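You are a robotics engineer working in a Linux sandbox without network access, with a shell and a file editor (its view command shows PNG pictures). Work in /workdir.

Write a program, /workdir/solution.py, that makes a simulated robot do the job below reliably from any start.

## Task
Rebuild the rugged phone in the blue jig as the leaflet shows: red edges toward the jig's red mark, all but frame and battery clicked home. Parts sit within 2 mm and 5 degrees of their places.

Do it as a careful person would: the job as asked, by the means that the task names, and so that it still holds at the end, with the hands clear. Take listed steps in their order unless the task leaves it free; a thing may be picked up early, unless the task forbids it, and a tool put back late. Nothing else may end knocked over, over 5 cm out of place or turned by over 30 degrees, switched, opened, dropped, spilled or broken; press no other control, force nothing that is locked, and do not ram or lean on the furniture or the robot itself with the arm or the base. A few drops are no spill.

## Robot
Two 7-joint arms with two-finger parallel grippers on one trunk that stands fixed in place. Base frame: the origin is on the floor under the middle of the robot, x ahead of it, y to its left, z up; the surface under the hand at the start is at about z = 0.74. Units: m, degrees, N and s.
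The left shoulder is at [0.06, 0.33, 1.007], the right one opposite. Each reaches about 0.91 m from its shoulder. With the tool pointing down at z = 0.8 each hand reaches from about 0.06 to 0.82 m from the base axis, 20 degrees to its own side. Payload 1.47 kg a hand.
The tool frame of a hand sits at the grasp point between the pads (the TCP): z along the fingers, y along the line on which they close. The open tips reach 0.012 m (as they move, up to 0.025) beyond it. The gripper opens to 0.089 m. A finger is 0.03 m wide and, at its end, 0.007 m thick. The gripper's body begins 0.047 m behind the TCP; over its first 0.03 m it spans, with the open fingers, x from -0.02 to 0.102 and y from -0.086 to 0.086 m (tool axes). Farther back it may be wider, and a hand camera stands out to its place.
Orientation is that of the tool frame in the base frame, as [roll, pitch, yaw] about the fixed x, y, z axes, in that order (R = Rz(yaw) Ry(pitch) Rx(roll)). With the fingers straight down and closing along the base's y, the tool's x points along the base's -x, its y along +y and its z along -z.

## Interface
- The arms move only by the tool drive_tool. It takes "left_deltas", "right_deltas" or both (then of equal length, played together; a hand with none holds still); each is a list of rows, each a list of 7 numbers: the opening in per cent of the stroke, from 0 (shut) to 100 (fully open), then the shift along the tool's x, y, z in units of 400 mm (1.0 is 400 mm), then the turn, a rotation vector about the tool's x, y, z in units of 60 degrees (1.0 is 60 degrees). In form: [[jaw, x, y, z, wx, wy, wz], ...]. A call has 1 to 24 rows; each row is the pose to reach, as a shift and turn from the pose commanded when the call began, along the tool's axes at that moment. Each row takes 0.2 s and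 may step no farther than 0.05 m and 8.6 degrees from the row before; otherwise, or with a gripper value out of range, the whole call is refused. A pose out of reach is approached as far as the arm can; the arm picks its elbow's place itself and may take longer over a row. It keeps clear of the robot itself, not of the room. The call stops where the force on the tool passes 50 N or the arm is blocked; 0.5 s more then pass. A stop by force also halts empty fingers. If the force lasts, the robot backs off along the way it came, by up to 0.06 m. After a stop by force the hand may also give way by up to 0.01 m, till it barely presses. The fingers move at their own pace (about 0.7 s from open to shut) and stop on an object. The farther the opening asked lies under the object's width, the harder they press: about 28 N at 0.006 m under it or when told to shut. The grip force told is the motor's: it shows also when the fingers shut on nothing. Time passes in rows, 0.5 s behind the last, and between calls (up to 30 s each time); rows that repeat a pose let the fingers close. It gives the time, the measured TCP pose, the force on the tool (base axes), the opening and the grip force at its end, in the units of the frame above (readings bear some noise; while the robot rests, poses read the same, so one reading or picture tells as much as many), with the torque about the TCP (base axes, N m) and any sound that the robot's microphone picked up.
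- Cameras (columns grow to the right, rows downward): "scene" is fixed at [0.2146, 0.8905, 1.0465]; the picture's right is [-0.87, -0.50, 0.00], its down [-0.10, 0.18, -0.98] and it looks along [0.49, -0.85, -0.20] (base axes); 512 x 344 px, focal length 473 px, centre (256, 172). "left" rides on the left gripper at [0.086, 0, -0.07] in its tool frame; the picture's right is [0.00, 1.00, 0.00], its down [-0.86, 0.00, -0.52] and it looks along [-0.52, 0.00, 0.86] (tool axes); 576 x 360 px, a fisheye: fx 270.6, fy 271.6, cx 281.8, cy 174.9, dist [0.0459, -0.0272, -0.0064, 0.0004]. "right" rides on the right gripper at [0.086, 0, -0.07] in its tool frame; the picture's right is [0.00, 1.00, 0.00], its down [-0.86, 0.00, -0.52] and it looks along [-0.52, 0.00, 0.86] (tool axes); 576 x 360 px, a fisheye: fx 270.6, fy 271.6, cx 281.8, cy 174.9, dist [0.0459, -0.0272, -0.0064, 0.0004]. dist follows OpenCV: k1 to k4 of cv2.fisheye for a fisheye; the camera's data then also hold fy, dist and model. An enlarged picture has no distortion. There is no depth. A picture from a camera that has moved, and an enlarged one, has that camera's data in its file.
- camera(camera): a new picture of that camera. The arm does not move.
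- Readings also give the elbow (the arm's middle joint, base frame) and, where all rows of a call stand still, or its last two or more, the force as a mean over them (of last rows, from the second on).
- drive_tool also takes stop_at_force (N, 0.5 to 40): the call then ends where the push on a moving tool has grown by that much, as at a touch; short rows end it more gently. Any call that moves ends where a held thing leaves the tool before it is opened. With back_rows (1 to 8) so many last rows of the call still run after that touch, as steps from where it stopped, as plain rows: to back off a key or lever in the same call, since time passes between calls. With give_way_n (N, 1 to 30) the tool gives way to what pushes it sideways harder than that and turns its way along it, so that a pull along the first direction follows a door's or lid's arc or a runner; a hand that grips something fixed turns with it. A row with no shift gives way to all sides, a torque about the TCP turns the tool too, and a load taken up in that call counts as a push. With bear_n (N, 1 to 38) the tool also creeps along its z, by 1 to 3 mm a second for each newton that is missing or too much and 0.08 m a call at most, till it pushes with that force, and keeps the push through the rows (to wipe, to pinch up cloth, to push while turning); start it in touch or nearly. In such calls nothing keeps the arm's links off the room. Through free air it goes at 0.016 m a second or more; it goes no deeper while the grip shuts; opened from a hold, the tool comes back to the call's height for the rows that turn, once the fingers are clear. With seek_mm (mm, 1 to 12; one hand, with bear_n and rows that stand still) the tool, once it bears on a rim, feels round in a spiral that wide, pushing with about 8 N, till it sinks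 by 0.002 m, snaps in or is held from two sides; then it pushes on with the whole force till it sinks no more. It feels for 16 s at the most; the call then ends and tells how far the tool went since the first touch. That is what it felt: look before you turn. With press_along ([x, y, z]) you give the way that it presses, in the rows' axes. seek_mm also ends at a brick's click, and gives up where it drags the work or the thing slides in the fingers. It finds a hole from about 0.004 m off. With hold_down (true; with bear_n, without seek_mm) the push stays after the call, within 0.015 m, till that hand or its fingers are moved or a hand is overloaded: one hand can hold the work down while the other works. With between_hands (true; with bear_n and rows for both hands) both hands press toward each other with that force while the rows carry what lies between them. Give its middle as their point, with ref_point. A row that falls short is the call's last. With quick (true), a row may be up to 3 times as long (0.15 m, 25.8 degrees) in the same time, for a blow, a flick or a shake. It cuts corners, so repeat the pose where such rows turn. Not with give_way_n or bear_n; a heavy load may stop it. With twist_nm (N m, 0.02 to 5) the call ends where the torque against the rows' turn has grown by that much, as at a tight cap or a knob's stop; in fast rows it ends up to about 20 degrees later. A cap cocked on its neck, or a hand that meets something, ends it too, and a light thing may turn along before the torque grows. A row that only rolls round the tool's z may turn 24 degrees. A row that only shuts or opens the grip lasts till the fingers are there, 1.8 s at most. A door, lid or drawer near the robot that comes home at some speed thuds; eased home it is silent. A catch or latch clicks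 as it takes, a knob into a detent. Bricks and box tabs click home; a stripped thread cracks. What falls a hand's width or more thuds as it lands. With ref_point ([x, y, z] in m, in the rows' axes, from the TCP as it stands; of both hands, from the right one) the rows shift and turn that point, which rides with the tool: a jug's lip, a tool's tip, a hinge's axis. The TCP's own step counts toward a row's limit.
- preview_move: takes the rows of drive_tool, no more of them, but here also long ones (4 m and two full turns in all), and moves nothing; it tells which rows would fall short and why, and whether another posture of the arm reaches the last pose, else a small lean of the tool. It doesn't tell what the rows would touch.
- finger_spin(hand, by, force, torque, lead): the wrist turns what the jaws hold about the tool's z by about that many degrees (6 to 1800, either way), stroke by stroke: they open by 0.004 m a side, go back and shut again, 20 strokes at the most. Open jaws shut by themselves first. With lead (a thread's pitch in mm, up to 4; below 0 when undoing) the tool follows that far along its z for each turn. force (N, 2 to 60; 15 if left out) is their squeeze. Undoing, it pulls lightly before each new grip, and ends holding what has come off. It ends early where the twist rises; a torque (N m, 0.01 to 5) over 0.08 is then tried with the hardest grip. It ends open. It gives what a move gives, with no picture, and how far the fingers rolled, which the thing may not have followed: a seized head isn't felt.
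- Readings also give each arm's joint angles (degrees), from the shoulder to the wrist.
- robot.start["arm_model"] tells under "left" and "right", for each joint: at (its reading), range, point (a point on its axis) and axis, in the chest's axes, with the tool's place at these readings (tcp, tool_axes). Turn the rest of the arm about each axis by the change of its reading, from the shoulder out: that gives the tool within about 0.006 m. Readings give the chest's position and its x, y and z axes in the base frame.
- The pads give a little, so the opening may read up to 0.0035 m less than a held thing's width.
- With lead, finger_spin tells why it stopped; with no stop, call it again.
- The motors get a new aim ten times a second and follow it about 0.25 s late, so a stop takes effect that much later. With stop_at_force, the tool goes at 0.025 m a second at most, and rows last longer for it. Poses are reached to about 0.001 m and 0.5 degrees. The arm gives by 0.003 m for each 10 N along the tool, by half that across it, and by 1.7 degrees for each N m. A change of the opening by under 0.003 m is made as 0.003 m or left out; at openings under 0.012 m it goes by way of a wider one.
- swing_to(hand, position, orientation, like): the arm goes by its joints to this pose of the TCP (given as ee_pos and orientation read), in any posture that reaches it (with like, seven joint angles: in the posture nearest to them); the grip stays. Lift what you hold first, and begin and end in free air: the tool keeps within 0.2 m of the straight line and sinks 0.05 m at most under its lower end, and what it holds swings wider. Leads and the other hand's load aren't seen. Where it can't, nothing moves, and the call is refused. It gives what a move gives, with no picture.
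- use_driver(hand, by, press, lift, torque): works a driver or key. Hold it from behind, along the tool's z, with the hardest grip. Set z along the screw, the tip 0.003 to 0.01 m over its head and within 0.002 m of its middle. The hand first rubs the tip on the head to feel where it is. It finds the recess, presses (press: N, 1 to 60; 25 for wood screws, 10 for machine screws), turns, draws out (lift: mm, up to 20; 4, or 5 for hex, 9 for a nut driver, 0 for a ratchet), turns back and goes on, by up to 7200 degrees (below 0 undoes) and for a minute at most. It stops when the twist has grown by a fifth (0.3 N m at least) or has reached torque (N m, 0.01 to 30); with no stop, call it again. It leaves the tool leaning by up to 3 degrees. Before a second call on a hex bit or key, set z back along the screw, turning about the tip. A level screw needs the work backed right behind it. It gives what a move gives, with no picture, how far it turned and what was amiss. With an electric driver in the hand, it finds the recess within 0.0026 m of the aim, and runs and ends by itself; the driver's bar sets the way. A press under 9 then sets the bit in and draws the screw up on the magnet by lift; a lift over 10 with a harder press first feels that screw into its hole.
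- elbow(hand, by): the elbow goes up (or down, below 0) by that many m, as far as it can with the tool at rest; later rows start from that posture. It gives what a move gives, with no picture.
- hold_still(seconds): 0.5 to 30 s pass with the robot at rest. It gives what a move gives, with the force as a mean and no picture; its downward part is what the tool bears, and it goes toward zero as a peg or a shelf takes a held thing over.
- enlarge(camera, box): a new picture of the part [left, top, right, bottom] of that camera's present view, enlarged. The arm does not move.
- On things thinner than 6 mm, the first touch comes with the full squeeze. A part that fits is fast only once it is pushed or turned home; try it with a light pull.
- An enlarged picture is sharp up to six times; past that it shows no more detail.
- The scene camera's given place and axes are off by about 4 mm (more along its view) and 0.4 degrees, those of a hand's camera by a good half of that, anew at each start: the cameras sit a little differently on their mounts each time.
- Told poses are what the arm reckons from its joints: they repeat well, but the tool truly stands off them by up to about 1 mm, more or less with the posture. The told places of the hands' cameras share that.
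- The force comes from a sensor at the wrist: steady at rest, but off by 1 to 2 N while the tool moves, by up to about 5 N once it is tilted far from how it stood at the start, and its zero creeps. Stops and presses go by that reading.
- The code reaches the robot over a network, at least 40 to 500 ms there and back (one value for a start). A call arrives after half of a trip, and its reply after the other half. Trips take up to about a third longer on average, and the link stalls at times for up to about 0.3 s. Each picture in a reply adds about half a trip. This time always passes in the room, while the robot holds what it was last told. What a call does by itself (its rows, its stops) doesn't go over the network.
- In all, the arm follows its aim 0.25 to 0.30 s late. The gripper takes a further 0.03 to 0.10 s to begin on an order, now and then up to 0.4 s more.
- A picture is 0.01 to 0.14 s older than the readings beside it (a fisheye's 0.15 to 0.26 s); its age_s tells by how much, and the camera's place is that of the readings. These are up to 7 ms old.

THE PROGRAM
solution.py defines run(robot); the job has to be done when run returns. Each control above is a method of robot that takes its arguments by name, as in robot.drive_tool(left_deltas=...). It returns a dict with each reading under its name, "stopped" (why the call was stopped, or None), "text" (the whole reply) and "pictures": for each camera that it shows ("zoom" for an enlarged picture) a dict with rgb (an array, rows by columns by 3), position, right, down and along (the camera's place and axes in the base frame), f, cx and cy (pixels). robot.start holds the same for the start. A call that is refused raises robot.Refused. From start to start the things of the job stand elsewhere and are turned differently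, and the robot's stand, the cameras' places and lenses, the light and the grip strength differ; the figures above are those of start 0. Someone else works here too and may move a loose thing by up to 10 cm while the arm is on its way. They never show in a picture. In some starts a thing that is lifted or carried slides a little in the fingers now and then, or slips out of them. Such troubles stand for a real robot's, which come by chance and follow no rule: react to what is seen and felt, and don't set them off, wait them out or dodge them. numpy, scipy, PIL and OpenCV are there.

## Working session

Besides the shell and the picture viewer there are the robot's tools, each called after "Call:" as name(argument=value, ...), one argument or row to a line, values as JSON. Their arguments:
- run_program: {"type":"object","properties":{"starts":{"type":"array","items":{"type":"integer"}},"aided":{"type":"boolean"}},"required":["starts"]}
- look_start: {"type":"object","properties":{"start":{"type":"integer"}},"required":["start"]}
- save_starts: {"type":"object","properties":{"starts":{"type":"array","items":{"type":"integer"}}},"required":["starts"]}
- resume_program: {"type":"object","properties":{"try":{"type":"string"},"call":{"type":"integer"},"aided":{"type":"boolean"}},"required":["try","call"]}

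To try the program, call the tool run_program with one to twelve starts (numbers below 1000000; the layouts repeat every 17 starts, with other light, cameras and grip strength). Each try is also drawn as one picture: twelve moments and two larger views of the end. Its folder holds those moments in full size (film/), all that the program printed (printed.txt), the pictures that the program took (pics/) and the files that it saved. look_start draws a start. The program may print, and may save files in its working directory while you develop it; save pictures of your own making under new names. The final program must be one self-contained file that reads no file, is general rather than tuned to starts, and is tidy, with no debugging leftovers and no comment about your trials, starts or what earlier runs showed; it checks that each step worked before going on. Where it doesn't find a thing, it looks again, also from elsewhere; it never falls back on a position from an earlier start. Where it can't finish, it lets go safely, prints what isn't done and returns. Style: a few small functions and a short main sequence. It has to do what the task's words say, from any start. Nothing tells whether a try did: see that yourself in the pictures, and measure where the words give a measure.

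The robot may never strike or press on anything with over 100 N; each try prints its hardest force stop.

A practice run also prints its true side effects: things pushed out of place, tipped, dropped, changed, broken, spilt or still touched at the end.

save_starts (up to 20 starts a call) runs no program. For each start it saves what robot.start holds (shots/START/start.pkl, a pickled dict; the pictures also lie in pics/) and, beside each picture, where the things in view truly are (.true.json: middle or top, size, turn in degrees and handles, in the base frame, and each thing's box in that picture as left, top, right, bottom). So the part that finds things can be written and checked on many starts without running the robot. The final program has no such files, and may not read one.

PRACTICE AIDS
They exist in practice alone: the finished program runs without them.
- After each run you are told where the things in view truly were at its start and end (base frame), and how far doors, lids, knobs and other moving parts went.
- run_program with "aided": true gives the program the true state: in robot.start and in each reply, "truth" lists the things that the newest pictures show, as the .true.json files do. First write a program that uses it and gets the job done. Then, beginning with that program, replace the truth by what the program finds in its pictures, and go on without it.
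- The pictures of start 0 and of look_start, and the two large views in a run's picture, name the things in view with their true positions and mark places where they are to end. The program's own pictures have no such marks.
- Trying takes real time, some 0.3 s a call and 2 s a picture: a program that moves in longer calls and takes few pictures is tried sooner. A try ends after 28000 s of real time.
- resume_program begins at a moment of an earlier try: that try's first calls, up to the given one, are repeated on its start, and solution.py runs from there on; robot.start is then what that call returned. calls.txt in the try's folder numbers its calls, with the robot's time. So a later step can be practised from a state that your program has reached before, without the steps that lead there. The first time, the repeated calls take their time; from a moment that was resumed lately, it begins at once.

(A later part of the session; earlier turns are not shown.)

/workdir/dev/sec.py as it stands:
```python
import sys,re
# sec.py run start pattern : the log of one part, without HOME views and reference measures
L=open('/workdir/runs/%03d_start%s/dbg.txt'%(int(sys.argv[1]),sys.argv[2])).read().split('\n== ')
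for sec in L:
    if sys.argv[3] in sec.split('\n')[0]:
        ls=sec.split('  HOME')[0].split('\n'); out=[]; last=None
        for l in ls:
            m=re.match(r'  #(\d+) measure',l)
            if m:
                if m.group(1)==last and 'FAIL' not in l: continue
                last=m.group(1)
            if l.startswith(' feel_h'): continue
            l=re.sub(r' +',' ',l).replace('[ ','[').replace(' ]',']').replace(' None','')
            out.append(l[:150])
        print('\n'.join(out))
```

Call:
run_program(
  starts=[35,36,38,39,40,42,43,44,45,46,47,48],
)

```text
start 35: the program ran to its end; ended at 1627 s after 767 calls; force stops 0; side effects: none; picture: runs/049_start35/film.png
truly, at the start (base frame, m): screen frame middle [0.433, 0.227, 0.744], turned 110.0 degrees; thick battery middle [0.749, 0.031, 0.755], turned -89.0 degrees; logic board middle [0.574, 0.03, 0.753], turned -89.0 degrees; charging board middle [0.659, 0.03, 0.753], turned -89.0 degrees; main camera middle [0.552, 0.416, 0.754], turned -88.0 degrees; wide camera middle [0.554, 0.365, 0.754], turned -88.0 degrees; earpiece middle [0.608, 0.419, 0.754], turned -88.0 degrees; large shield middle [0.61, 0.367, 0.753], turned -88.0 degrees; small shield middle [0.664, 0.421, 0.753], turned -88.0 degrees; loudspeaker middle [0.666, 0.369, 0.754], turned -88.0 degrees; back shell middle [0.709, 0.196, 0.747], turned -119.0 degrees; lens cover middle [0.721, 0.371, 0.753], turned -88.0 degrees; card hatch middle [0.777, 0.373, 0.753], turned -88.0 degrees; screw pot middle [0.556, 0.497, 0.752], turned -90.0 degrees; pot lid middle [0.525, 0.55, 0.744], turned -90.0 degrees; pot lid middle [0.586, 0.55, 0.744], turned -90.0 degrees
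truly, at the end (base frame, m): screen frame middle [0.575, 0.21, 0.756], turned -90.0 degrees; thick battery middle [0.575, 0.199, 0.762], turned -90.0 degrees; logic board middle [0.575, 0.254, 0.761], turned -90.0 degrees; charging board middle [0.575, 0.155, 0.761], turned -90.0 degrees; main camera middle [0.589, 0.267, 0.765], turned -90.0 degrees; wide camera middle [0.573, 0.267, 0.765], turned -90.0 degrees; earpiece middle [0.558, 0.267, 0.765], turned -90.0 degrees; large shield middle [0.586, 0.242, 0.764], turned -90.0 degrees; small shield middle [0.56, 0.242, 0.764], turned -91.0 degrees; loudspeaker middle [0.586, 0.155, 0.765], turned -90.0 degrees; back shell middle [0.575, 0.21, 0.765], turned -90.0 degrees; lens cover middle [0.581, 0.267, 0.774], turned -91.0 degrees; finger sensor middle [0.575, 0.236, 0.774], turned -98.0 degrees; card hatch middle [0.575, 0.164, 0.774], turned -91.0 degrees; eyepiece middle [0.39, -0.274, 0.765], turned -90.0 degrees; eyepiece middle [0.39, -0.334, 0.765], turned -90.0 degrees
screen frame: the hand was stopped on its way
finger sensor: the hand was stopped on its way

start 36: the program ran to its end; ended at 1343 s after 681 calls; force stops 0; side effects: none; picture: runs/049_start36/film.png
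truly, at the start (base frame, m): screen frame middle [0.687, 0.177, 0.744], turned 100.0 degrees; thick battery middle [0.75, 0.03, 0.755], turned -89.0 degrees; logic board middle [0.575, 0.028, 0.753], turned -89.0 degrees; charging board middle [0.66, 0.029, 0.753], turned -89.0 degrees; main camera middle [0.493, 0.412, 0.754], turned -96.0 degrees; wide camera middle [0.488, 0.36, 0.754], turned -96.0 degrees; earpiece middle [0.549, 0.406, 0.754], turned -96.0 degrees; large shield middle [0.543, 0.354, 0.753], turned -96.0 degrees; small shield middle [0.604, 0.4, 0.753], turned -96.0 degrees; loudspeaker middle [0.599, 0.348, 0.754], turned -96.0 degrees; vibration motor middle [0.66, 0.394, 0.754], turned -96.0 degrees; back shell middle [0.786, 0.195, 0.747], turned -82.0 degrees; lens cover middle [0.655, 0.342, 0.753], turned -96.0 degrees; finger sensor middle [0.716, 0.388, 0.753], turned -96.0 degrees; card hatch middle [0.71, 0.336, 0.753], turned -96.0 degrees; microscope head middle [0.614, -0.085, 0.8], turned -90.0 degrees
truly, at the end (base frame, m): screen frame middle [0.575, 0.21, 0.756], turned -90.0 degrees; thick battery middle [0.575, 0.199, 0.762], turned -90.0 degrees; logic board middle [0.575, 0.254, 0.761], turned -90.0 degrees; charging board middle [0.575, 0.155, 0.761], turned -90.0 degrees; main camera middle [0.589, 0.267, 0.765], turned -90.0 degrees; wide camera middle [0.573, 0.267, 0.765], turned -90.0 degrees; earpiece middle [0.558, 0.267, 0.765], turned -90.0 degrees; large shield middle [0.586, 0.242, 0.764], turned -90.0 degrees; small shield middle [0.56, 0.242, 0.764], turned -90.0 degrees; loudspeaker middle [0.586, 0.155, 0.765], turned -90.0 degrees; back shell middle [0.575, 0.21, 0.765], turned -90.0 degrees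; lens cover middle [0.581, 0.267, 0.774], turned -90.0 degrees; finger sensor middle [0.575, 0.236, 0.774], turned -92.0 degrees; card hatch middle [0.575, 0.164, 0.774], turned -91.0 degrees; eyepiece middle [0.39, -0.274, 0.765], turned -90.0 degrees; eyepiece middle [0.39, -0.334, 0.765], turned -90.0 degrees

start 38: the program ran to its end; ended at 1516 s after 680 calls; force stops 0; side effects: none; picture: runs/049_start38/film.png
truly, at the start (base frame, m): screen frame middle [0.644, 0.23, 0.744], turned -94.0 degrees; thick battery middle [0.682, 0.026, 0.755], turned -94.0 degrees; logic board middle [0.508, 0.038, 0.753], turned -94.0 degrees; charging board middle [0.593, 0.032, 0.753], turned -94.0 degrees; main camera middle [0.439, 0.416, 0.754], turned -91.0 degrees; wide camera middle [0.438, 0.364, 0.754], turned -91.0 degrees; earpiece middle [0.495, 0.415, 0.754], turned -91.0 degrees; large shield middle [0.494, 0.363, 0.753], turned -91.0 degrees; small shield middle [0.551, 0.414, 0.753], turned -91.0 degrees; loudspeaker middle [0.55, 0.362, 0.754], turned -91.0 degrees; vibration motor middle [0.607, 0.413, 0.754], turned -91.0 degrees; back shell middle [0.737, 0.209, 0.747], turned -86.0 degrees; lens cover middle [0.606, 0.361, 0.753], turned -91.0 degrees; finger sensor middle [0.663, 0.412, 0.753], turned -91.0 degrees; card hatch middle [0.662, 0.36, 0.753], turned -91.0 degrees; microscope head middle [0.564, -0.085, 0.8], turned -90.0 degrees
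truly, at the end (base frame, m): screen frame middle [0.525, 0.21, 0.756], turned -90.0 degrees; thick battery middle [0.525, 0.2, 0.762], turned -90.0 degrees; logic board middle [0.525, 0.254, 0.761], turned -90.0 degrees; charging board middle [0.525, 0.155, 0.761], turned -90.0 degrees; main camera middle [0.539, 0.267, 0.765], turned -90.0 degrees; wide camera middle [0.522, 0.267, 0.765], turned -90.0 degrees; earpiece middle [0.508, 0.267, 0.765], turned -90.0 degrees; large shield middle [0.536, 0.242, 0.764], turned -90.0 degrees; small shield middle [0.51, 0.242, 0.764], turned -90.0 degrees; loudspeaker middle [0.536, 0.155, 0.765], turned -90.0 degrees; back shell middle [0.525, 0.21, 0.765], turned -90.0 degrees; lens cover middle [0.531, 0.267, 0.774], turned -90.0 degrees; finger sensor middle [0.525, 0.236, 0.774], turned -90.0 degrees; card hatch middle [0.525, 0.164, 0.774], turned -90.0 degrees; eyepiece middle [0.34, -0.274, 0.765], turned -90.0 degrees; eyepiece middle [0.34, -0.334, 0.765], turned -90.0 degrees
thick battery: the hand was stopped on its way
back shell: it does not lie loose where it was seen

start 39: the program ran to its end; ended at 1348 s after 718 calls; force stops 0; side effects: none; picture: runs/049_start39/film.png
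truly, at the start (base frame, m): screen frame middle [0.692, 0.264, 0.744], turned -91.0 degrees; thick battery middle [0.725, 0.079, 0.755], turned -93.0 degrees; logic board middle [0.551, 0.089, 0.753], turned -93.0 degrees; charging board middle [0.635, 0.085, 0.753], turned -93.0 degrees; main camera middle [0.536, 0.48, 0.754], turned -94.0 degrees; wide camera middle [0.533, 0.428, 0.754], turned -94.0 degrees; earpiece middle [0.592, 0.476, 0.754], turned -94.0 degrees; large shield middle [0.589, 0.424, 0.753], turned -94.0 degrees; small shield middle [0.648, 0.472, 0.753], turned -94.0 degrees; loudspeaker middle [0.645, 0.421, 0.754], turned -94.0 degrees; vibration motor middle [0.704, 0.469, 0.754], turned -94.0 degrees; back shell middle [0.78, 0.26, 0.747], turned -90.0 degrees; lens cover middle [0.701, 0.417, 0.753], turned -94.0 degrees; finger sensor middle [0.76, 0.465, 0.753], turned -94.0 degrees; card hatch middle [0.757, 0.414, 0.753], turned -94.0 degrees; microscope head middle [0.614, -0.035, 0.8], turned -90.0 degrees
truly, at the end (base frame, m): screen frame middle [0.575, 0.26, 0.756], turned -90.0 degrees; thick battery middle [0.575, 0.249, 0.762], turned -90.0 degrees; logic board middle [0.575, 0.304, 0.761], turned -90.0 degrees; charging board middle [0.575, 0.205, 0.761], turned -90.0 degrees; main camera middle [0.589, 0.317, 0.765], turned -90.0 degrees; wide camera middle [0.572, 0.317, 0.765], turned -90.0 degrees; earpiece middle [0.558, 0.317, 0.765], turned -90.0 degrees; large shield middle [0.586, 0.292, 0.764], turned -90.0 degrees; small shield middle [0.56, 0.292, 0.764], turned -90.0 degrees; loudspeaker middle [0.586, 0.205, 0.765], turned -90.0 degrees; back shell middle [0.575, 0.26, 0.765], turned -90.0 degrees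; lens cover middle [0.581, 0.317, 0.774], turned -90.0 degrees; finger sensor middle [0.575, 0.286, 0.774], turned -91.0 degrees; card hatch middle [0.575, 0.214, 0.774], turned -90.0 degrees; eyepiece middle [0.39, -0.284, 0.765], turned -90.0 degrees; pillar cap middle [0.305, -0.27, 0.748], turned -90.0 degrees

start 40: the program ran to its end; ended at 1332 s after 645 calls; force stops 0; side effects: none; picture: runs/049_start40/film.png
truly, at the start (base frame, m): screen frame middle [0.418, 0.213, 0.744], turned 59.0 degrees; thick battery middle [0.671, 0.028, 0.755], turned -89.0 degrees; logic board middle [0.496, 0.025, 0.753], turned -89.0 degrees; charging board middle [0.581, 0.026, 0.753], turned -89.0 degrees; main camera middle [0.487, 0.429, 0.754], turned -91.0 degrees; wide camera middle [0.487, 0.377, 0.754], turned -91.0 degrees; earpiece middle [0.543, 0.428, 0.754], turned -91.0 degrees; large shield middle [0.543, 0.376, 0.753], turned -91.0 degrees; small shield middle [0.599, 0.428, 0.753], turned -91.0 degrees; loudspeaker middle [0.599, 0.376, 0.754], turned -91.0 degrees; vibration motor middle [0.655, 0.427, 0.754], turned -91.0 degrees; back shell middle [0.712, 0.249, 0.747], turned -95.0 degrees; lens cover middle [0.655, 0.375, 0.753], turned -91.0 degrees; finger sensor middle [0.711, 0.426, 0.753], turned -91.0 degrees; card hatch middle [0.711, 0.374, 0.753], turned -91.0 degrees; microscope head middle [0.564, -0.085, 0.8], turned -90.0 degrees
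truly, at the end (base frame, m): screen frame middle [0.525, 0.21, 0.756], turned -90.0 degrees; thick battery middle [0.525, 0.199, 0.762], turned -90.0 degrees; logic board middle [0.525, 0.254, 0.761], turned -90.0 degrees; charging board middle [0.525, 0.155, 0.761], turned -90.0 degrees; main camera middle [0.539, 0.267, 0.765], turned -90.0 degrees; wide camera middle [0.522, 0.267, 0.765], turned -90.0 degrees; earpiece middle [0.508, 0.267, 0.765], turned -90.0 degrees; large shield middle [0.536, 0.242, 0.764], turned -90.0 degrees; small shield middle [0.51, 0.242, 0.764], turned -90.0 degrees; loudspeaker middle [0.536, 0.154, 0.765], turned -90.0 degrees; back shell middle [0.525, 0.21, 0.765], turned -90.0 degrees; lens cover middle [0.531, 0.267, 0.774], turned -90.0 degrees; finger sensor middle [0.525, 0.236, 0.774], turned -90.0 degrees; card hatch middle [0.525, 0.164, 0.774], turned -90.0 degrees; eyepiece middle [0.34, -0.274, 0.765], turned -90.0 degrees; eyepiece middle [0.34, -0.334, 0.765], turned -90.0 degrees

start 42: the program ran to its end; ended at 1640 s after 804 calls; force stops 0; side effects: none; picture: runs/049_start42/film.png
truly, at the start (base frame, m): screen frame middle [0.694, 0.241, 0.744], turned -80.0 degrees; thick battery middle [0.772, 0.087, 0.755], turned -86.0 degrees; logic board middle [0.597, 0.074, 0.753], turned -86.0 degrees; charging board middle [0.682, 0.08, 0.753], turned -86.0 degrees; main camera middle [0.562, 0.483, 0.754], turned -92.0 degrees; wide camera middle [0.56, 0.431, 0.754], turned -92.0 degrees; earpiece middle [0.618, 0.482, 0.754], turned -92.0 degrees; large shield middle [0.616, 0.43, 0.753], turned -92.0 degrees; small shield middle [0.674, 0.48, 0.753], turned -92.0 degrees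; loudspeaker middle [0.672, 0.428, 0.754], turned -92.0 degrees; back shell middle [0.796, 0.277, 0.747], turned -96.0 degrees; lens cover middle [0.728, 0.426, 0.753], turned -92.0 degrees; card hatch middle [0.784, 0.425, 0.753], turned -92.0 degrees; screw pot middle [0.556, 0.547, 0.752], turned -90.0 degrees; pot lid middle [0.525, 0.6, 0.744], turned -90.0 degrees; microscope head middle [0.614, -0.035, 0.8], turned -90.0 degrees
truly, at the end (base frame, m): screen frame middle [0.575, 0.26, 0.756], turned -90.0 degrees; thick battery middle [0.575, 0.249, 0.762], turned -90.0 degrees; logic board middle [0.575, 0.304, 0.761], turned -90.0 degrees; charging board middle [0.575, 0.205, 0.761], turned -90.0 degrees; main camera middle [0.589, 0.317, 0.765], turned -90.0 degrees; wide camera middle [0.572, 0.317, 0.765], turned -90.0 degrees; earpiece middle [0.558, 0.317, 0.765], turned -90.0 degrees; large shield middle [0.586, 0.292, 0.764], turned -90.0 degrees; small shield middle [0.56, 0.292, 0.764], turned -90.0 degrees; loudspeaker middle [0.586, 0.205, 0.765], turned -90.0 degrees; back shell middle [0.575, 0.26, 0.765], turned -90.0 degrees; lens cover middle [0.581, 0.317, 0.774], turned -90.0 degrees; finger sensor middle [0.575, 0.286, 0.774], turned -91.0 degrees; card hatch middle [0.575, 0.214, 0.774], turned -90.0 degrees; eyepiece middle [0.39, -0.284, 0.765], turned -90.0 degrees; pillar cap middle [0.305, -0.27, 0.748], turned -90.0 degrees

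start 43: the program ran to its end; ended at 3187 s after 2037 calls; force stops 1, the hardest at 50 N; side effects: none; picture: runs/049_start43/film.png
truly, at the start (base frame, m): screen frame middle [0.44, 0.231, 0.744], turned -57.0 degrees; thick battery middle [0.755, 0.07, 0.755], turned -90.0 degrees; logic board middle [0.58, 0.07, 0.753], turned -90.0 degrees; charging board middle [0.665, 0.07, 0.753], turned -90.0 degrees; main camera middle [0.563, 0.469, 0.754], turned -87.0 degrees; wide camera middle [0.566, 0.417, 0.754], turned -87.0 degrees; earpiece middle [0.619, 0.471, 0.754], turned -87.0 degrees; large shield middle [0.622, 0.419, 0.753], turned -87.0 degrees; small shield middle [0.675, 0.474, 0.753], turned -87.0 degrees; loudspeaker middle [0.678, 0.422, 0.754], turned -87.0 degrees; back shell middle [0.709, 0.222, 0.747], turned -28.0 degrees; lens cover middle [0.734, 0.425, 0.753], turned -87.0 degrees; finger sensor middle [0.787, 0.48, 0.753], turned -87.0 degrees; card hatch middle [0.789, 0.428, 0.753], turned -87.0 degrees; microscope head middle [0.614, -0.035, 0.8], turned -90.0 degrees; stage clip middle [0.374, -0.12, 0.759], turned 180.0 degrees
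truly, at the end (base frame, m): screen frame middle [0.575, 0.26, 0.756], turned -90.0 degrees; thick battery middle [0.576, 0.249, 0.762], turned -90.0 degrees; logic board middle [0.575, 0.304, 0.761], turned -90.0 degrees; charging board middle [0.575, 0.205, 0.761], turned -90.0 degrees; main camera middle [0.589, 0.317, 0.765], turned -90.0 degrees; large shield middle [0.587, 0.292, 0.764], turned -90.0 degrees; small shield middle [0.561, 0.291, 0.764], turned -89.0 degrees; loudspeaker middle [0.586, 0.205, 0.765], turned -90.0 degrees; back shell middle [0.575, 0.26, 0.765], turned -90.0 degrees; lens cover middle [0.581, 0.317, 0.774], turned -90.0 degrees; finger sensor middle [0.576, 0.286, 0.774], turned -9.0 degrees; card hatch middle [0.789, 0.428, 0.753], turned -87.0 degrees; eyepiece middle [0.39, -0.284, 0.765], turned -90.0 degrees; pillar cap middle [0.305, -0.27, 0.748], turned -90.0 degrees; eyepiece middle [0.39, -0.224, 0.765], turned -90.0 degrees; stop collar middle [0.305, -0.205, 0.747], turned -90.0 degrees
large shield: the hand was stopped on its way
finger sensor: the hand was stopped on its way
finger sensor: it did not go home
finger sensor: it did not go home
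finger sensor: it did not go home
finger sensor: it did not go home
finger sensor: it did not go home
finger sensor: it did not go home
finger sensor: it did not go home
finger sensor: it did not go home
finger sensor: it did not go home
finger sensor: it did not go home
finger sensor: it does not lie loose where it was seen
finger sensor: the hand was stopped on its way
finger sensor: it did not go home
Stopped: no way was found to deal with the finger sensor. Not fitted: finger sensor, card hatch.

start 44: the program ran to its end; ended at 1353 s after 720 calls; force stops 0; side effects: none; picture: runs/049_start44/film.png
truly, at the start (base frame, m): screen frame middle [0.689, 0.241, 0.744], turned -85.0 degrees; thick battery middle [0.708, 0.097, 0.755], turned -91.0 degrees; logic board middle [0.533, 0.1, 0.753], turned -91.0 degrees; charging board middle [0.618, 0.098, 0.753], turned -91.0 degrees; main camera middle [0.561, 0.487, 0.754], turned -90.0 degrees; wide camera middle [0.561, 0.435, 0.754], turned -90.0 degrees; earpiece middle [0.617, 0.487, 0.754], turned -90.0 degrees; large shield middle [0.617, 0.435, 0.753], turned -90.0 degrees; small shield middle [0.673, 0.487, 0.753], turned -90.0 degrees; loudspeaker middle [0.673, 0.435, 0.754], turned -90.0 degrees; back shell middle [0.778, 0.296, 0.747], turned 91.0 degrees; lens cover middle [0.729, 0.436, 0.753], turned -90.0 degrees; finger sensor middle [0.785, 0.488, 0.753], turned -90.0 degrees; card hatch middle [0.785, 0.436, 0.753], turned -90.0 degrees; microscope head middle [0.614, -0.035, 0.8], turned -90.0 degrees; stage clip middle [0.374, -0.12, 0.759], turned 180.0 degrees
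truly, at the end (base frame, m): screen frame middle [0.575, 0.26, 0.756], turned -90.0 degrees; thick battery middle [0.575, 0.25, 0.762], turned -90.0 degrees; logic board middle [0.575, 0.304, 0.761], turned -90.0 degrees; charging board middle [0.575, 0.205, 0.761], turned -90.0 degrees; main camera middle [0.589, 0.317, 0.765], turned -90.0 degrees; large shield middle [0.586, 0.292, 0.764], turned -90.0 degrees; small shield middle [0.56, 0.293, 0.764], turned -90.0 degrees; loudspeaker middle [0.586, 0.205, 0.765], turned -90.0 degrees; back shell middle [0.575, 0.26, 0.765], turned -90.0 degrees; lens cover middle [0.581, 0.317, 0.774], turned -90.0 degrees; finger sensor middle [0.575, 0.286, 0.774], turned -91.0 degrees; card hatch middle [0.575, 0.214, 0.774], turned -90.0 degrees; eyepiece middle [0.39, -0.284, 0.765], turned -90.0 degrees; pillar cap middle [0.305, -0.27, 0.748], turned -90.0 degrees; eyepiece middle [0.39, -0.224, 0.765], turned -90.0 degrees; stop collar middle [0.305, -0.205, 0.747], turned -90.0 degrees

start 45: the program ran to its end; ended at 3491 s after 1817 calls; force stops 0; side effects: none; picture: runs/049_start45/film.png
truly, at the start (base frame, m): screen frame middle [0.675, 0.263, 0.744], turned -90.0 degrees; thick battery middle [0.679, 0.126, 0.755], turned -91.0 degrees; logic board middle [0.505, 0.129, 0.753], turned -91.0 degrees; charging board middle [0.59, 0.128, 0.753], turned -91.0 degrees; main camera middle [0.565, 0.532, 0.754], turned -94.0 degrees; wide camera middle [0.562, 0.481, 0.754], turned -94.0 degrees; earpiece middle [0.621, 0.528, 0.754], turned -94.0 degrees; large shield middle [0.617, 0.477, 0.753], turned -94.0 degrees; small shield middle [0.677, 0.524, 0.753], turned -94.0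 degrees; loudspeaker middle [0.673, 0.473, 0.754], turned -94.0 degrees; vibration motor middle [0.733, 0.52, 0.754], turned -94.0 degrees; back shell middle [0.762, 0.291, 0.747], turned -95.0 degrees; lens cover middle [0.729, 0.468, 0.753], turned -94.0 degrees; finger sensor middle [0.789, 0.516, 0.753], turned -94.0 degrees; card hatch middle [0.785, 0.464, 0.753], turned -94.0 degrees; stage clip middle [0.374, -0.07, 0.759], turned 180.0 degrees
truly, at the end (base frame, m): screen frame middle [0.575, 0.31, 0.756], turned -90.0 degrees; thick battery middle [0.575, 0.299, 0.762], turned -90.0 degrees; logic board middle [0.575, 0.354, 0.761], turned -90.0 degrees; charging board middle [0.576, 0.255, 0.761], turned -90.0 degrees; main camera middle [0.589, 0.367, 0.765], turned -90.0 degrees; large shield middle [0.586, 0.342, 0.764], turned -90.0 degrees; small shield middle [0.56, 0.342, 0.764], turned -90.0 degrees; loudspeaker middle [0.587, 0.255, 0.765], turned -90.0 degrees; back shell middle [0.575, 0.31, 0.765], turned -90.0 degrees; lens cover middle [0.581, 0.367, 0.774], turned -90.0 degrees; finger sensor middle [0.575, 0.335, 0.774], turned 6.0 degrees; card hatch middle [0.785, 0.464, 0.753], turned -94.0 degrees; eyepiece middle [0.39, -0.234, 0.765], turned -90.0 degrees; pillar cap middle [0.305, -0.22, 0.748], turned -90.0 degrees; eyepiece middle [0.39, -0.174, 0.765], turned -90.0 degrees; stop collar middle [0.305, -0.155, 0.747], turned -90.0 degrees
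finger sensor: the hand was stopped on its way
finger sensor: it did not go home
finger sensor: it did not go home
finger sensor: it did not go home
finger sensor: it did not go home
finger sensor: it did not go home
finger sensor: it did not go home
finger sensor: it was not gripped
finger sensor: it did not go home
finger sensor: it did not go home
finger sensor: it did not go home
finger sensor: it did not go home
finger sensor: it did not go home
finger sensor: it did not go home
Stopped: no way was found to deal with the finger sensor. Not fitted: finger sensor, card hatch.

start 46: the program ran to its end; ended at 1544 s after 766 calls; force stops 0; side effects: none; picture: runs/049_start46/film.png
truly, at the start (base frame, m): screen frame middle [0.727, 0.229, 0.744], turned 93.0 degrees; thick battery middle [0.804, 0.05, 0.755], turned -88.0 degrees; logic board middle [0.629, 0.043, 0.753], turned -88.0 degrees; charging board middle [0.714, 0.046, 0.753], turned -88.0 degrees; main camera middle [0.522, 0.403, 0.754], turned -88.0 degrees; wide camera middle [0.524, 0.351, 0.754], turned -88.0 degrees; earpiece middle [0.578, 0.405, 0.754], turned -88.0 degrees; large shield middle [0.58, 0.353, 0.753], turned -88.0 degrees; small shield middle [0.634, 0.407, 0.753], turned -88.0 degrees; loudspeaker middle [0.636, 0.355, 0.754], turned -88.0 degrees; back shell middle [0.814, 0.186, 0.747], turned -88.0 degrees; lens cover middle [0.692, 0.356, 0.753], turned -88.0 degrees; card hatch middle [0.748, 0.358, 0.753], turned -88.0 degrees; stage clip middle [0.424, -0.17, 0.759], turned 180.0 degrees; microscope head middle [0.664, -0.085, 0.8], turned -90.0 degrees; stage disc middle [0.36, -0.175, 0.744], turned -90.0 degrees
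truly, at the end (base frame, m): screen frame middle [0.625, 0.21, 0.756], turned -90.0 degrees; logic board middle [0.625, 0.254, 0.761], turned -90.0 degrees; charging board middle [0.625, 0.155, 0.761], turned -90.0 degrees; main camera middle [0.639, 0.267, 0.765], turned -90.0 degrees; large shield middle [0.636, 0.242, 0.764], turned -90.0 degrees; small shield middle [0.61, 0.242, 0.764], turned -90.0 degrees; loudspeaker middle [0.636, 0.155, 0.765], turned -90.0 degrees; back shell middle [0.625, 0.21, 0.765], turned -90.0 degrees; lens cover middle [0.631, 0.267, 0.774], turned -90.0 degrees; finger sensor middle [0.625, 0.236, 0.774], turned -90.0 degrees; card hatch middle [0.625, 0.164, 0.774], turned -90.0 degrees; pillar cap middle [0.355, -0.32, 0.748], turned -90.0 degrees; stop collar middle [0.355, -0.255, 0.747], turned -90.0 degrees; eyepiece middle [0.44, -0.274, 0.765], turned -90.0 degrees; eyepiece middle [0.44, -0.334, 0.765], turned -90.0 degrees; stage clip middle [0.424, -0.216, 0.759], turned 180.0 degrees

start 47: the program ran to its end; ended at 1360 s after 689 calls; force stops 0; side effects: none; picture: runs/049_start47/film.png
truly, at the start (base frame, m): screen frame middle [0.636, 0.182, 0.744], turned -93.0 degrees; thick battery middle [0.616, 0.033, 0.755], turned -89.0 degrees; logic board middle [0.441, 0.03, 0.753], turned -89.0 degrees; charging board middle [0.526, 0.031, 0.753], turned -89.0 degrees; main camera middle [0.491, 0.395, 0.754], turned -83.0 degrees; wide camera middle [0.498, 0.344, 0.754], turned -83.0 degrees; earpiece middle [0.546, 0.403, 0.754], turned -83.0 degrees; large shield middle [0.553, 0.351, 0.753], turned -83.0 degrees; small shield middle [0.602, 0.41, 0.753], turned -83.0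 degrees; loudspeaker middle [0.609, 0.358, 0.754], turned -83.0 degrees; back shell middle [0.732, 0.199, 0.747], turned -92.0 degrees; lens cover middle [0.664, 0.365, 0.753], turned -83.0 degrees; finger sensor middle [0.713, 0.424, 0.753], turned -83.0 degrees; card hatch middle [0.72, 0.372, 0.753], turned -83.0 degrees; narrow parts board middle [0.531, 0.032, 0.745], turned -89.0 degrees; screw pot middle [0.506, 0.497, 0.752], turned -90.0 degrees
truly, at the end (base frame, m): screen frame middle [0.526, 0.21, 0.756], turned -90.0 degrees; thick battery middle [0.526, 0.2, 0.762], turned -90.0 degrees; logic board middle [0.526, 0.254, 0.761], turned -90.0 degrees; charging board middle [0.526, 0.155, 0.761], turned -90.0 degrees; main camera middle [0.54, 0.267, 0.765], turned -90.0 degrees; wide camera middle [0.523, 0.267, 0.765], turned -90.0 degrees; earpiece middle [0.509, 0.267, 0.765], turned -89.0 degrees; large shield middle [0.537, 0.242, 0.764], turned -90.0 degrees; small shield middle [0.511, 0.242, 0.764], turned -90.0 degrees; loudspeaker middle [0.537, 0.155, 0.765], turned -90.0 degrees; back shell middle [0.526, 0.21, 0.765], turned -90.0 degrees; lens cover middle [0.532, 0.267, 0.774], turned -90.0 degrees; finger sensor middle [0.526, 0.236, 0.774], turned -89.0 degrees; card hatch middle [0.526, 0.164, 0.774], turned -90.0 degrees; eyepiece middle [0.34, -0.274, 0.765], turned -90.0 degrees; eyepiece middle [0.34, -0.334, 0.765], turned -90.0 degrees
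back shell: it does not lie loose where it was seen

start 48: the program ran to its end; ended at 2363 s after 1218 calls; force stops 0; side effects: none; picture: runs/049_start48/film.png
truly, at the start (base frame, m): screen frame middle [0.735, 0.202, 0.744], turned 89.0 degrees; thick battery middle [0.805, 0.02, 0.755], turned -90.0 degrees; logic board middle [0.63, 0.02, 0.753], turned -90.0 degrees; charging board middle [0.715, 0.02, 0.753], turned -90.0 degrees; main camera middle [0.603, 0.406, 0.754], turned -90.0 degrees; wide camera middle [0.604, 0.354, 0.754], turned -90.0 degrees; earpiece middle [0.659, 0.406, 0.754], turned -90.0 degrees; large shield middle [0.66, 0.354, 0.753], turned -90.0 degrees; small shield middle [0.715, 0.406, 0.753], turned -90.0 degrees; loudspeaker middle [0.716, 0.354, 0.754], turned -90.0 degrees; back shell middle [0.827, 0.19, 0.747], turned 95.0 degrees; lens cover middle [0.772, 0.355, 0.753], turned -90.0 degrees; card hatch middle [0.828, 0.355, 0.753], turned -90.0 degrees; stage clip middle [0.424, -0.17, 0.759], turned 180.0 degrees; stage clip middle [0.424, -0.216, 0.759], turned 180.0 degrees; microscope head middle [0.664, -0.085, 0.8], turned -90.0 degrees
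truly, at the end (base frame, m): screen frame middle [0.625, 0.21, 0.756], turned -90.0 degrees; thick battery middle [0.626, 0.2, 0.762], turned -90.0 degrees; logic board middle [0.625, 0.254, 0.761], turned -90.0 degrees; main camera middle [0.639, 0.267, 0.765], turned -90.0 degrees; large shield middle [0.636, 0.242, 0.764], turned -90.0 degrees; small shield middle [0.61, 0.242, 0.764], turned -90.0 degrees; loudspeaker middle [0.636, 0.155, 0.765], turned -90.0 degrees; back shell middle [0.625, 0.21, 0.765], turned -90.0 degrees; lens cover middle [0.631, 0.267, 0.774], turned -90.0 degrees; finger sensor middle [0.625, 0.236, 0.774], turned -106.0 degrees; card hatch middle [0.626, 0.164, 0.774], turned -90.0 degrees; pillar cap middle [0.355, -0.32, 0.748], turned -90.0 degrees; stop collar middle [0.355, -0.255, 0.747], turned -90.0 degrees; eyepiece middle [0.44, -0.274, 0.765], turned -90.0 degrees; eyepiece middle [0.44, -0.334, 0.765], turned -90.0 degrees; stage clip middle [0.424, -0.216, 0.759], turned 180.0 degrees
logic board: it was not gripped
thick battery: the hand was stopped on its way
thick battery: the hand was stopped on its way
thick battery: it slipped from the fingers
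```

```bash
cd /workdir/dev; python sec.py 49 43 'finger sensor' | sed 's/ t[0-9]* J \[[^]]*\]//' | cut -c1-125 | head -62
```

```text
install finger sensor
 rec all 0.74 [786. 480. 751. 93.]
 rec #109 0.84 [786. 481. 751. 93.]
 stage finger sensor Grip(turn=-90, lean=20)
 pick finger sensor Grip(turn=-90, lean=20)
 t1260 [791.6 481.3 783.3 2.7 19.8 -0.1] F [-0.6 -0.2 0.7] w0.0 touch
 z 750.92
 #111 measure [786.21 480.43 750.94 92.84 -0. 0.] d [-0.43 -0.38 0.02 -0.] 0.74 0.89
 held [-14.74 0. -24.09 90. -0. 20.] w12.9
 t1274 [711.4 417.6 792. 2.7 20. -0.2] F [-0.5 -0.4 0.] w5.9 the held thing left the tool; the commanded pose is now the meas
!! finger sensor: the hand was stopped on its way
 rec #112 0.41 [729. 461. 744. 93.]
 rec all 0.53 [728. 462. 751. 93.]
 rec #129 0.50 [728. 461. 751. 93.]
 loosen finger sensor
 rec #130 0.33 [729. 462. 744. 93.]
 rec #131 0.50 [729. 461. 744. 93.]
 stereo #131 1115 12 16 12 16 | 2 9 0 11 | 0 12 0 11
 stage finger sensor Grip(turn=180, lean=20)
 pick finger sensor Grip(turn=180, lean=20)
 t1351 [729.6 455.3 775.8 -87.3 19.9 -0.1] F [-0.2 0.4 0.] w0.0 touch
 z 743.42
 #133 measure [729.77 461.19 743.43 92.63 0. 0.] d [-0.31 -0.53 0.01 -0.] 0.50 0.43
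 t1358 [730.2 455.6 772.1 -87.3 19.9 -0.1] F [-0.7 0.1 1.5] w19.9 touch
 held [-14.97 0. -25.18 180. 20. -0.] w12.9
 t1377 [437.3 200.2 770. -87.3 19.9 -0.1] F [-0.1 0.3 0.] w12.9 touch
 rec #134 0.47 [437. 205. 740. 93.]
 rec all 0.56 [437. 206. 751. 93.]
 rec #151 0.49 [438. 205. 751. 93.]
 loosen finger sensor
 rec #152 0.47 [437. 205. 744. 93.]
 rec #153 0.36 [438. 206. 744. 93.]
 stereo #153 10 0 0 0 0 | 0 0 0 0 | 0 0 0 0
 pick finger sensor Grip(turn=0.0, lean=0.0)
 t1451 [437.4 205.2 769.1 92.7 -0.1 -0.1] F [-0.2 0.7 0.1] w0.0 touch
 z 740.50
 #154 measure [437.86 205.84 740.53 92.63 -0.01 -0.] d [0.49 -1.03 0.03 -0.] 0.53 0.66
 held [-0.06 0. -25.77 0. -0. 0.] w12.9
 place finger sensor
 #155 measure [575.04 287.22 781.04 90.4 0.09 -0.22] d [0.13 -0.35 0.01 -0.] 0.35 0.57
 miss 0.70 [0. 0.7 9.4 0.27 0.16 -0.22]
 t1473 [575.6 287.3 798. 90.4 0.1 -0.2] F [-0.1 0.5 0.2] w12.9 touch
 #156 measure [576.36 287.51 772.25 90.4 0.04 -0.2] d [0.09 -0.32 0.01 -0.] 0.43 0.63
 miss 0.47 [0.32 -0.34 0.53 0.19 0.13 -0.2]
 press finger sensor
 #157 measure [575.6 288.16 772.93 90.21 -0.11 0.02] d [0.97 0.42 0.02 -0.] 0.53 0.63
 miss 1.10 [1.09 -0.11 1.21 0.1 -0. -0.01]
 t1483 [575.8 287.5 800.2 90.4 0.1 -0.2] F [0. 0.5 0.1] w0.0 touch
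 t1486 [576.2 287.5 800. 90.4 -0.1 -0.] F [-0.1 0.4 5.] w0.0
 t1487 [576.1 287.6 799.9 90.4 -0.1 -0.2] F [0.7 -0.5 7.9] w0.0
 t1489 [576.1 287.5 799.8 90.4 -0.1 -0.2] F [-0.6 0.4 9.9] w0.0
 t1490 [576. 287.6 799.8 90.4 -0.1 -0.4] F [0.3 -0.2 12.6] w0.0
 t1491 [575.8 287.5 799.7 90.4 -0.1 -0.6] F [1.8 0.2 13.8] w0.0
 t1493 [576. 287.6 799.6 90.5 -0. -0.5] F [-0.4 0.9 17.5] w0.0
 t1494 [575.9 287.5 799.6 90.5 -0. -0.7] F [1. 1.4 18.8] w0.0
 t1496 [575.9 287.6 799.5 90.5 -0.1 -0.8] F [0.1 -0.1 22.4] w0.0
 t1497 [575.7 287.6 799.5 90.5 -0. -0.9] F [1.6 0.4 23.6] w0.0
 t1498 [575.7 287.5 799.5 90.5 -0. -0.9] F [-0.7 1. 27.4] w0.0
 t1500 [575.8 287.5 799.4 90.5 -0. -0.9] F [-1.6 0.8 29.4] w0.0
 t1501 [575.7 287.6 799.4 90.5 -0. -1.1] F [-0.4 -0.1 32.3] w0.0
 t1503 [575.7 287.5 799.4 90.5 0.1 -1.3] F [-0.7 1.1 35.4] w0.0
 t1504 [575.8 287.5 799.3 90.5 0.1 -1.3] F [-1.5 0.9 37.3] w0.0
```

```bash
cd /workdir/dev; python sec.py 49 45 'finger sensor' | sed 's/ t[0-9]* J \[[^]]*\]//' | cut -c1-125 | head -36;  grep -h -B1 -A3 "held thing left" ../runs/049_start35/dbg.txt | cut -c1-110; grep -B3 -A2 "passed its limit" ../runs/049_start43/dbg.txt | cut -c1-130
```

```text
install finger sensor
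 rec all 0.75 [789. 517. 751. 85.]
 rec #90 0.83 [789. 516. 751. 85.]
 stage finger sensor Grip(turn=-90, lean=20)
 pick finger sensor Grip(turn=-90, lean=20)
 t1262 [795.4 515.5 784. -5.2 19.9 -0.1] F [0.2 -0.4 0.4] w0.0 touch
 z 751.62
 #92 measure [789.24 515.97 751.64 84.69 -0. 0.] d [-0.3 -0.15 0.02 -0.] 0.77 0.91
 held [-14.42 0. -23.45 90. -0. 20.] w12.8
 t1288 [432.5 258.1 811. -5.2 19.9 -0.1] F [-0.2 -0.6 -0.1] w5.5 the held thing left the tool; the commanded pose is now the 
!! finger sensor: the hand was stopped on its way
 rec #93 0.41 [430. 278. 745. 85.]
 rec all 0.30 [433. 280. 751. 85.]
 rec #110 0.46 [431. 278. 751. 85.]
 loosen finger sensor
 rec #111 0.47 [430. 277. 745. 85.]
 rec #112 0.34 [431. 278. 745. 85.]
 stereo #112 0 0 0 0 0 | 0 0 0 0 | 0 0 0 0
 pick finger sensor Grip(turn=0.0, lean=0.0)
 t1375 [430.3 277.5 769. 85. 0.2 0.] F [-0.3 -0.5 0.3] w0.0 touch
 z 740.40
 #113 measure [430.45 278.07 740.44 84.77 -0.01 0.] d [0.38 -0.18 0.04 -0.] 0.53 0.66
 held [0.28 0. -25.87 0. -0. 0.] w12.8
 place finger sensor
 #114 measure [575.39 336.36 781.44 90.1 0.09 0.09] d [-0.07 -0.43 0.01 -0.] 0.39 0.61
 miss 0.95 [0.66 0.68 9.28 0.12 0.16 0.08]
 t1402 [576.1 335.2 798.2 90.1 0.1 0.1] F [-0.4 -0.4 0.2] w12.8 touch
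 #115 measure [576.39 335.49 772.35 90.1 0.01 0.08] d [0.03 0.1 0.01 -0.] 0.40 0.71
 miss 0.44 [-0.4 -0.18 0.19 0.13 0.08 0.06]
 press finger sensor
 #116 measure [576.14 336.88 773.38 89.97 -0.12 0.01] d [0.99 0.06 0.02 -0.] 0.52 0.60
 miss 1.06 [1.06 0.01 1.21 0.05 -0.03 -0.01]
 t1416 [576.6 335.6 800.6 90.1 0.1 0.1] F [-0.3 -0.2 0.1] w0.0 touch
 t1420 [576.9 335.6 800.4 90.1 0.1 -0.1] F [-0.8 -0.7 4.8] w0.0
 t1421 [576.9 335.6 800.3 90.1 0.2 -0.3] F [-1. -0.2 7.6] w0.0
 t1423 [576.9 335.6 800.2 90.1 0.2 -0.3] F [-2. -0.3 9.6] w0.0
 place screen frame t166 J [-46.  14.  59. 145. -25.  30. -36.]
    t175 [558.2 213.7 789.5  69.4   0.2   0.1] F [-0.1  0.3  0.6] w53.6 the held thing left the tool; the comm
!! screen frame: the hand was stopped on its way
  rec #23 0.73 [548. 215. 752.  62.]
 loosen screen frame t187 J [-28.  -7.  42. 131.  -6.  24.  20.]
--
 place finger sensor t1388 J [  7.   9.  15. 143.  -5.  29. 119.]
    t1391 [495.5 203.3 790.2  92.5   0.2   0.3] F [0.  0.6 0.7] w5.9 the held thing left the tool; the command
!! finger sensor: the hand was stopped on its way
  rec #105 0.93 [472. 193. 744.  92.]
 loosen finger sensor t1403 J [-11. -27.  30. 148.   8.  26.  14.]
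    t2687 [575.3 285.5 798.8 -90.1  -0.    1.4] F [-4.6 -0.6 45.6] w0.0 None
    t2688 [575.2 285.6 798.7 -90.1  -0.    1.6] F [-4.  -1.  48.4] w0.0 None
    t2690 [575.1 285.6 798.8 -90.1  -0.    1.8] F [-2.3 -1.  47.6] w0.0 None
    t2691 [575.6 286.5 799.6 -90.    0.1   1.7] F [-3.4 -0.6 50.1] w0.0 the force on the tool passed its limit at 50 N (the readin
!! finger sensor: it did not go home
  rec #394 0.36 [575. 286. 772.  90.]
```

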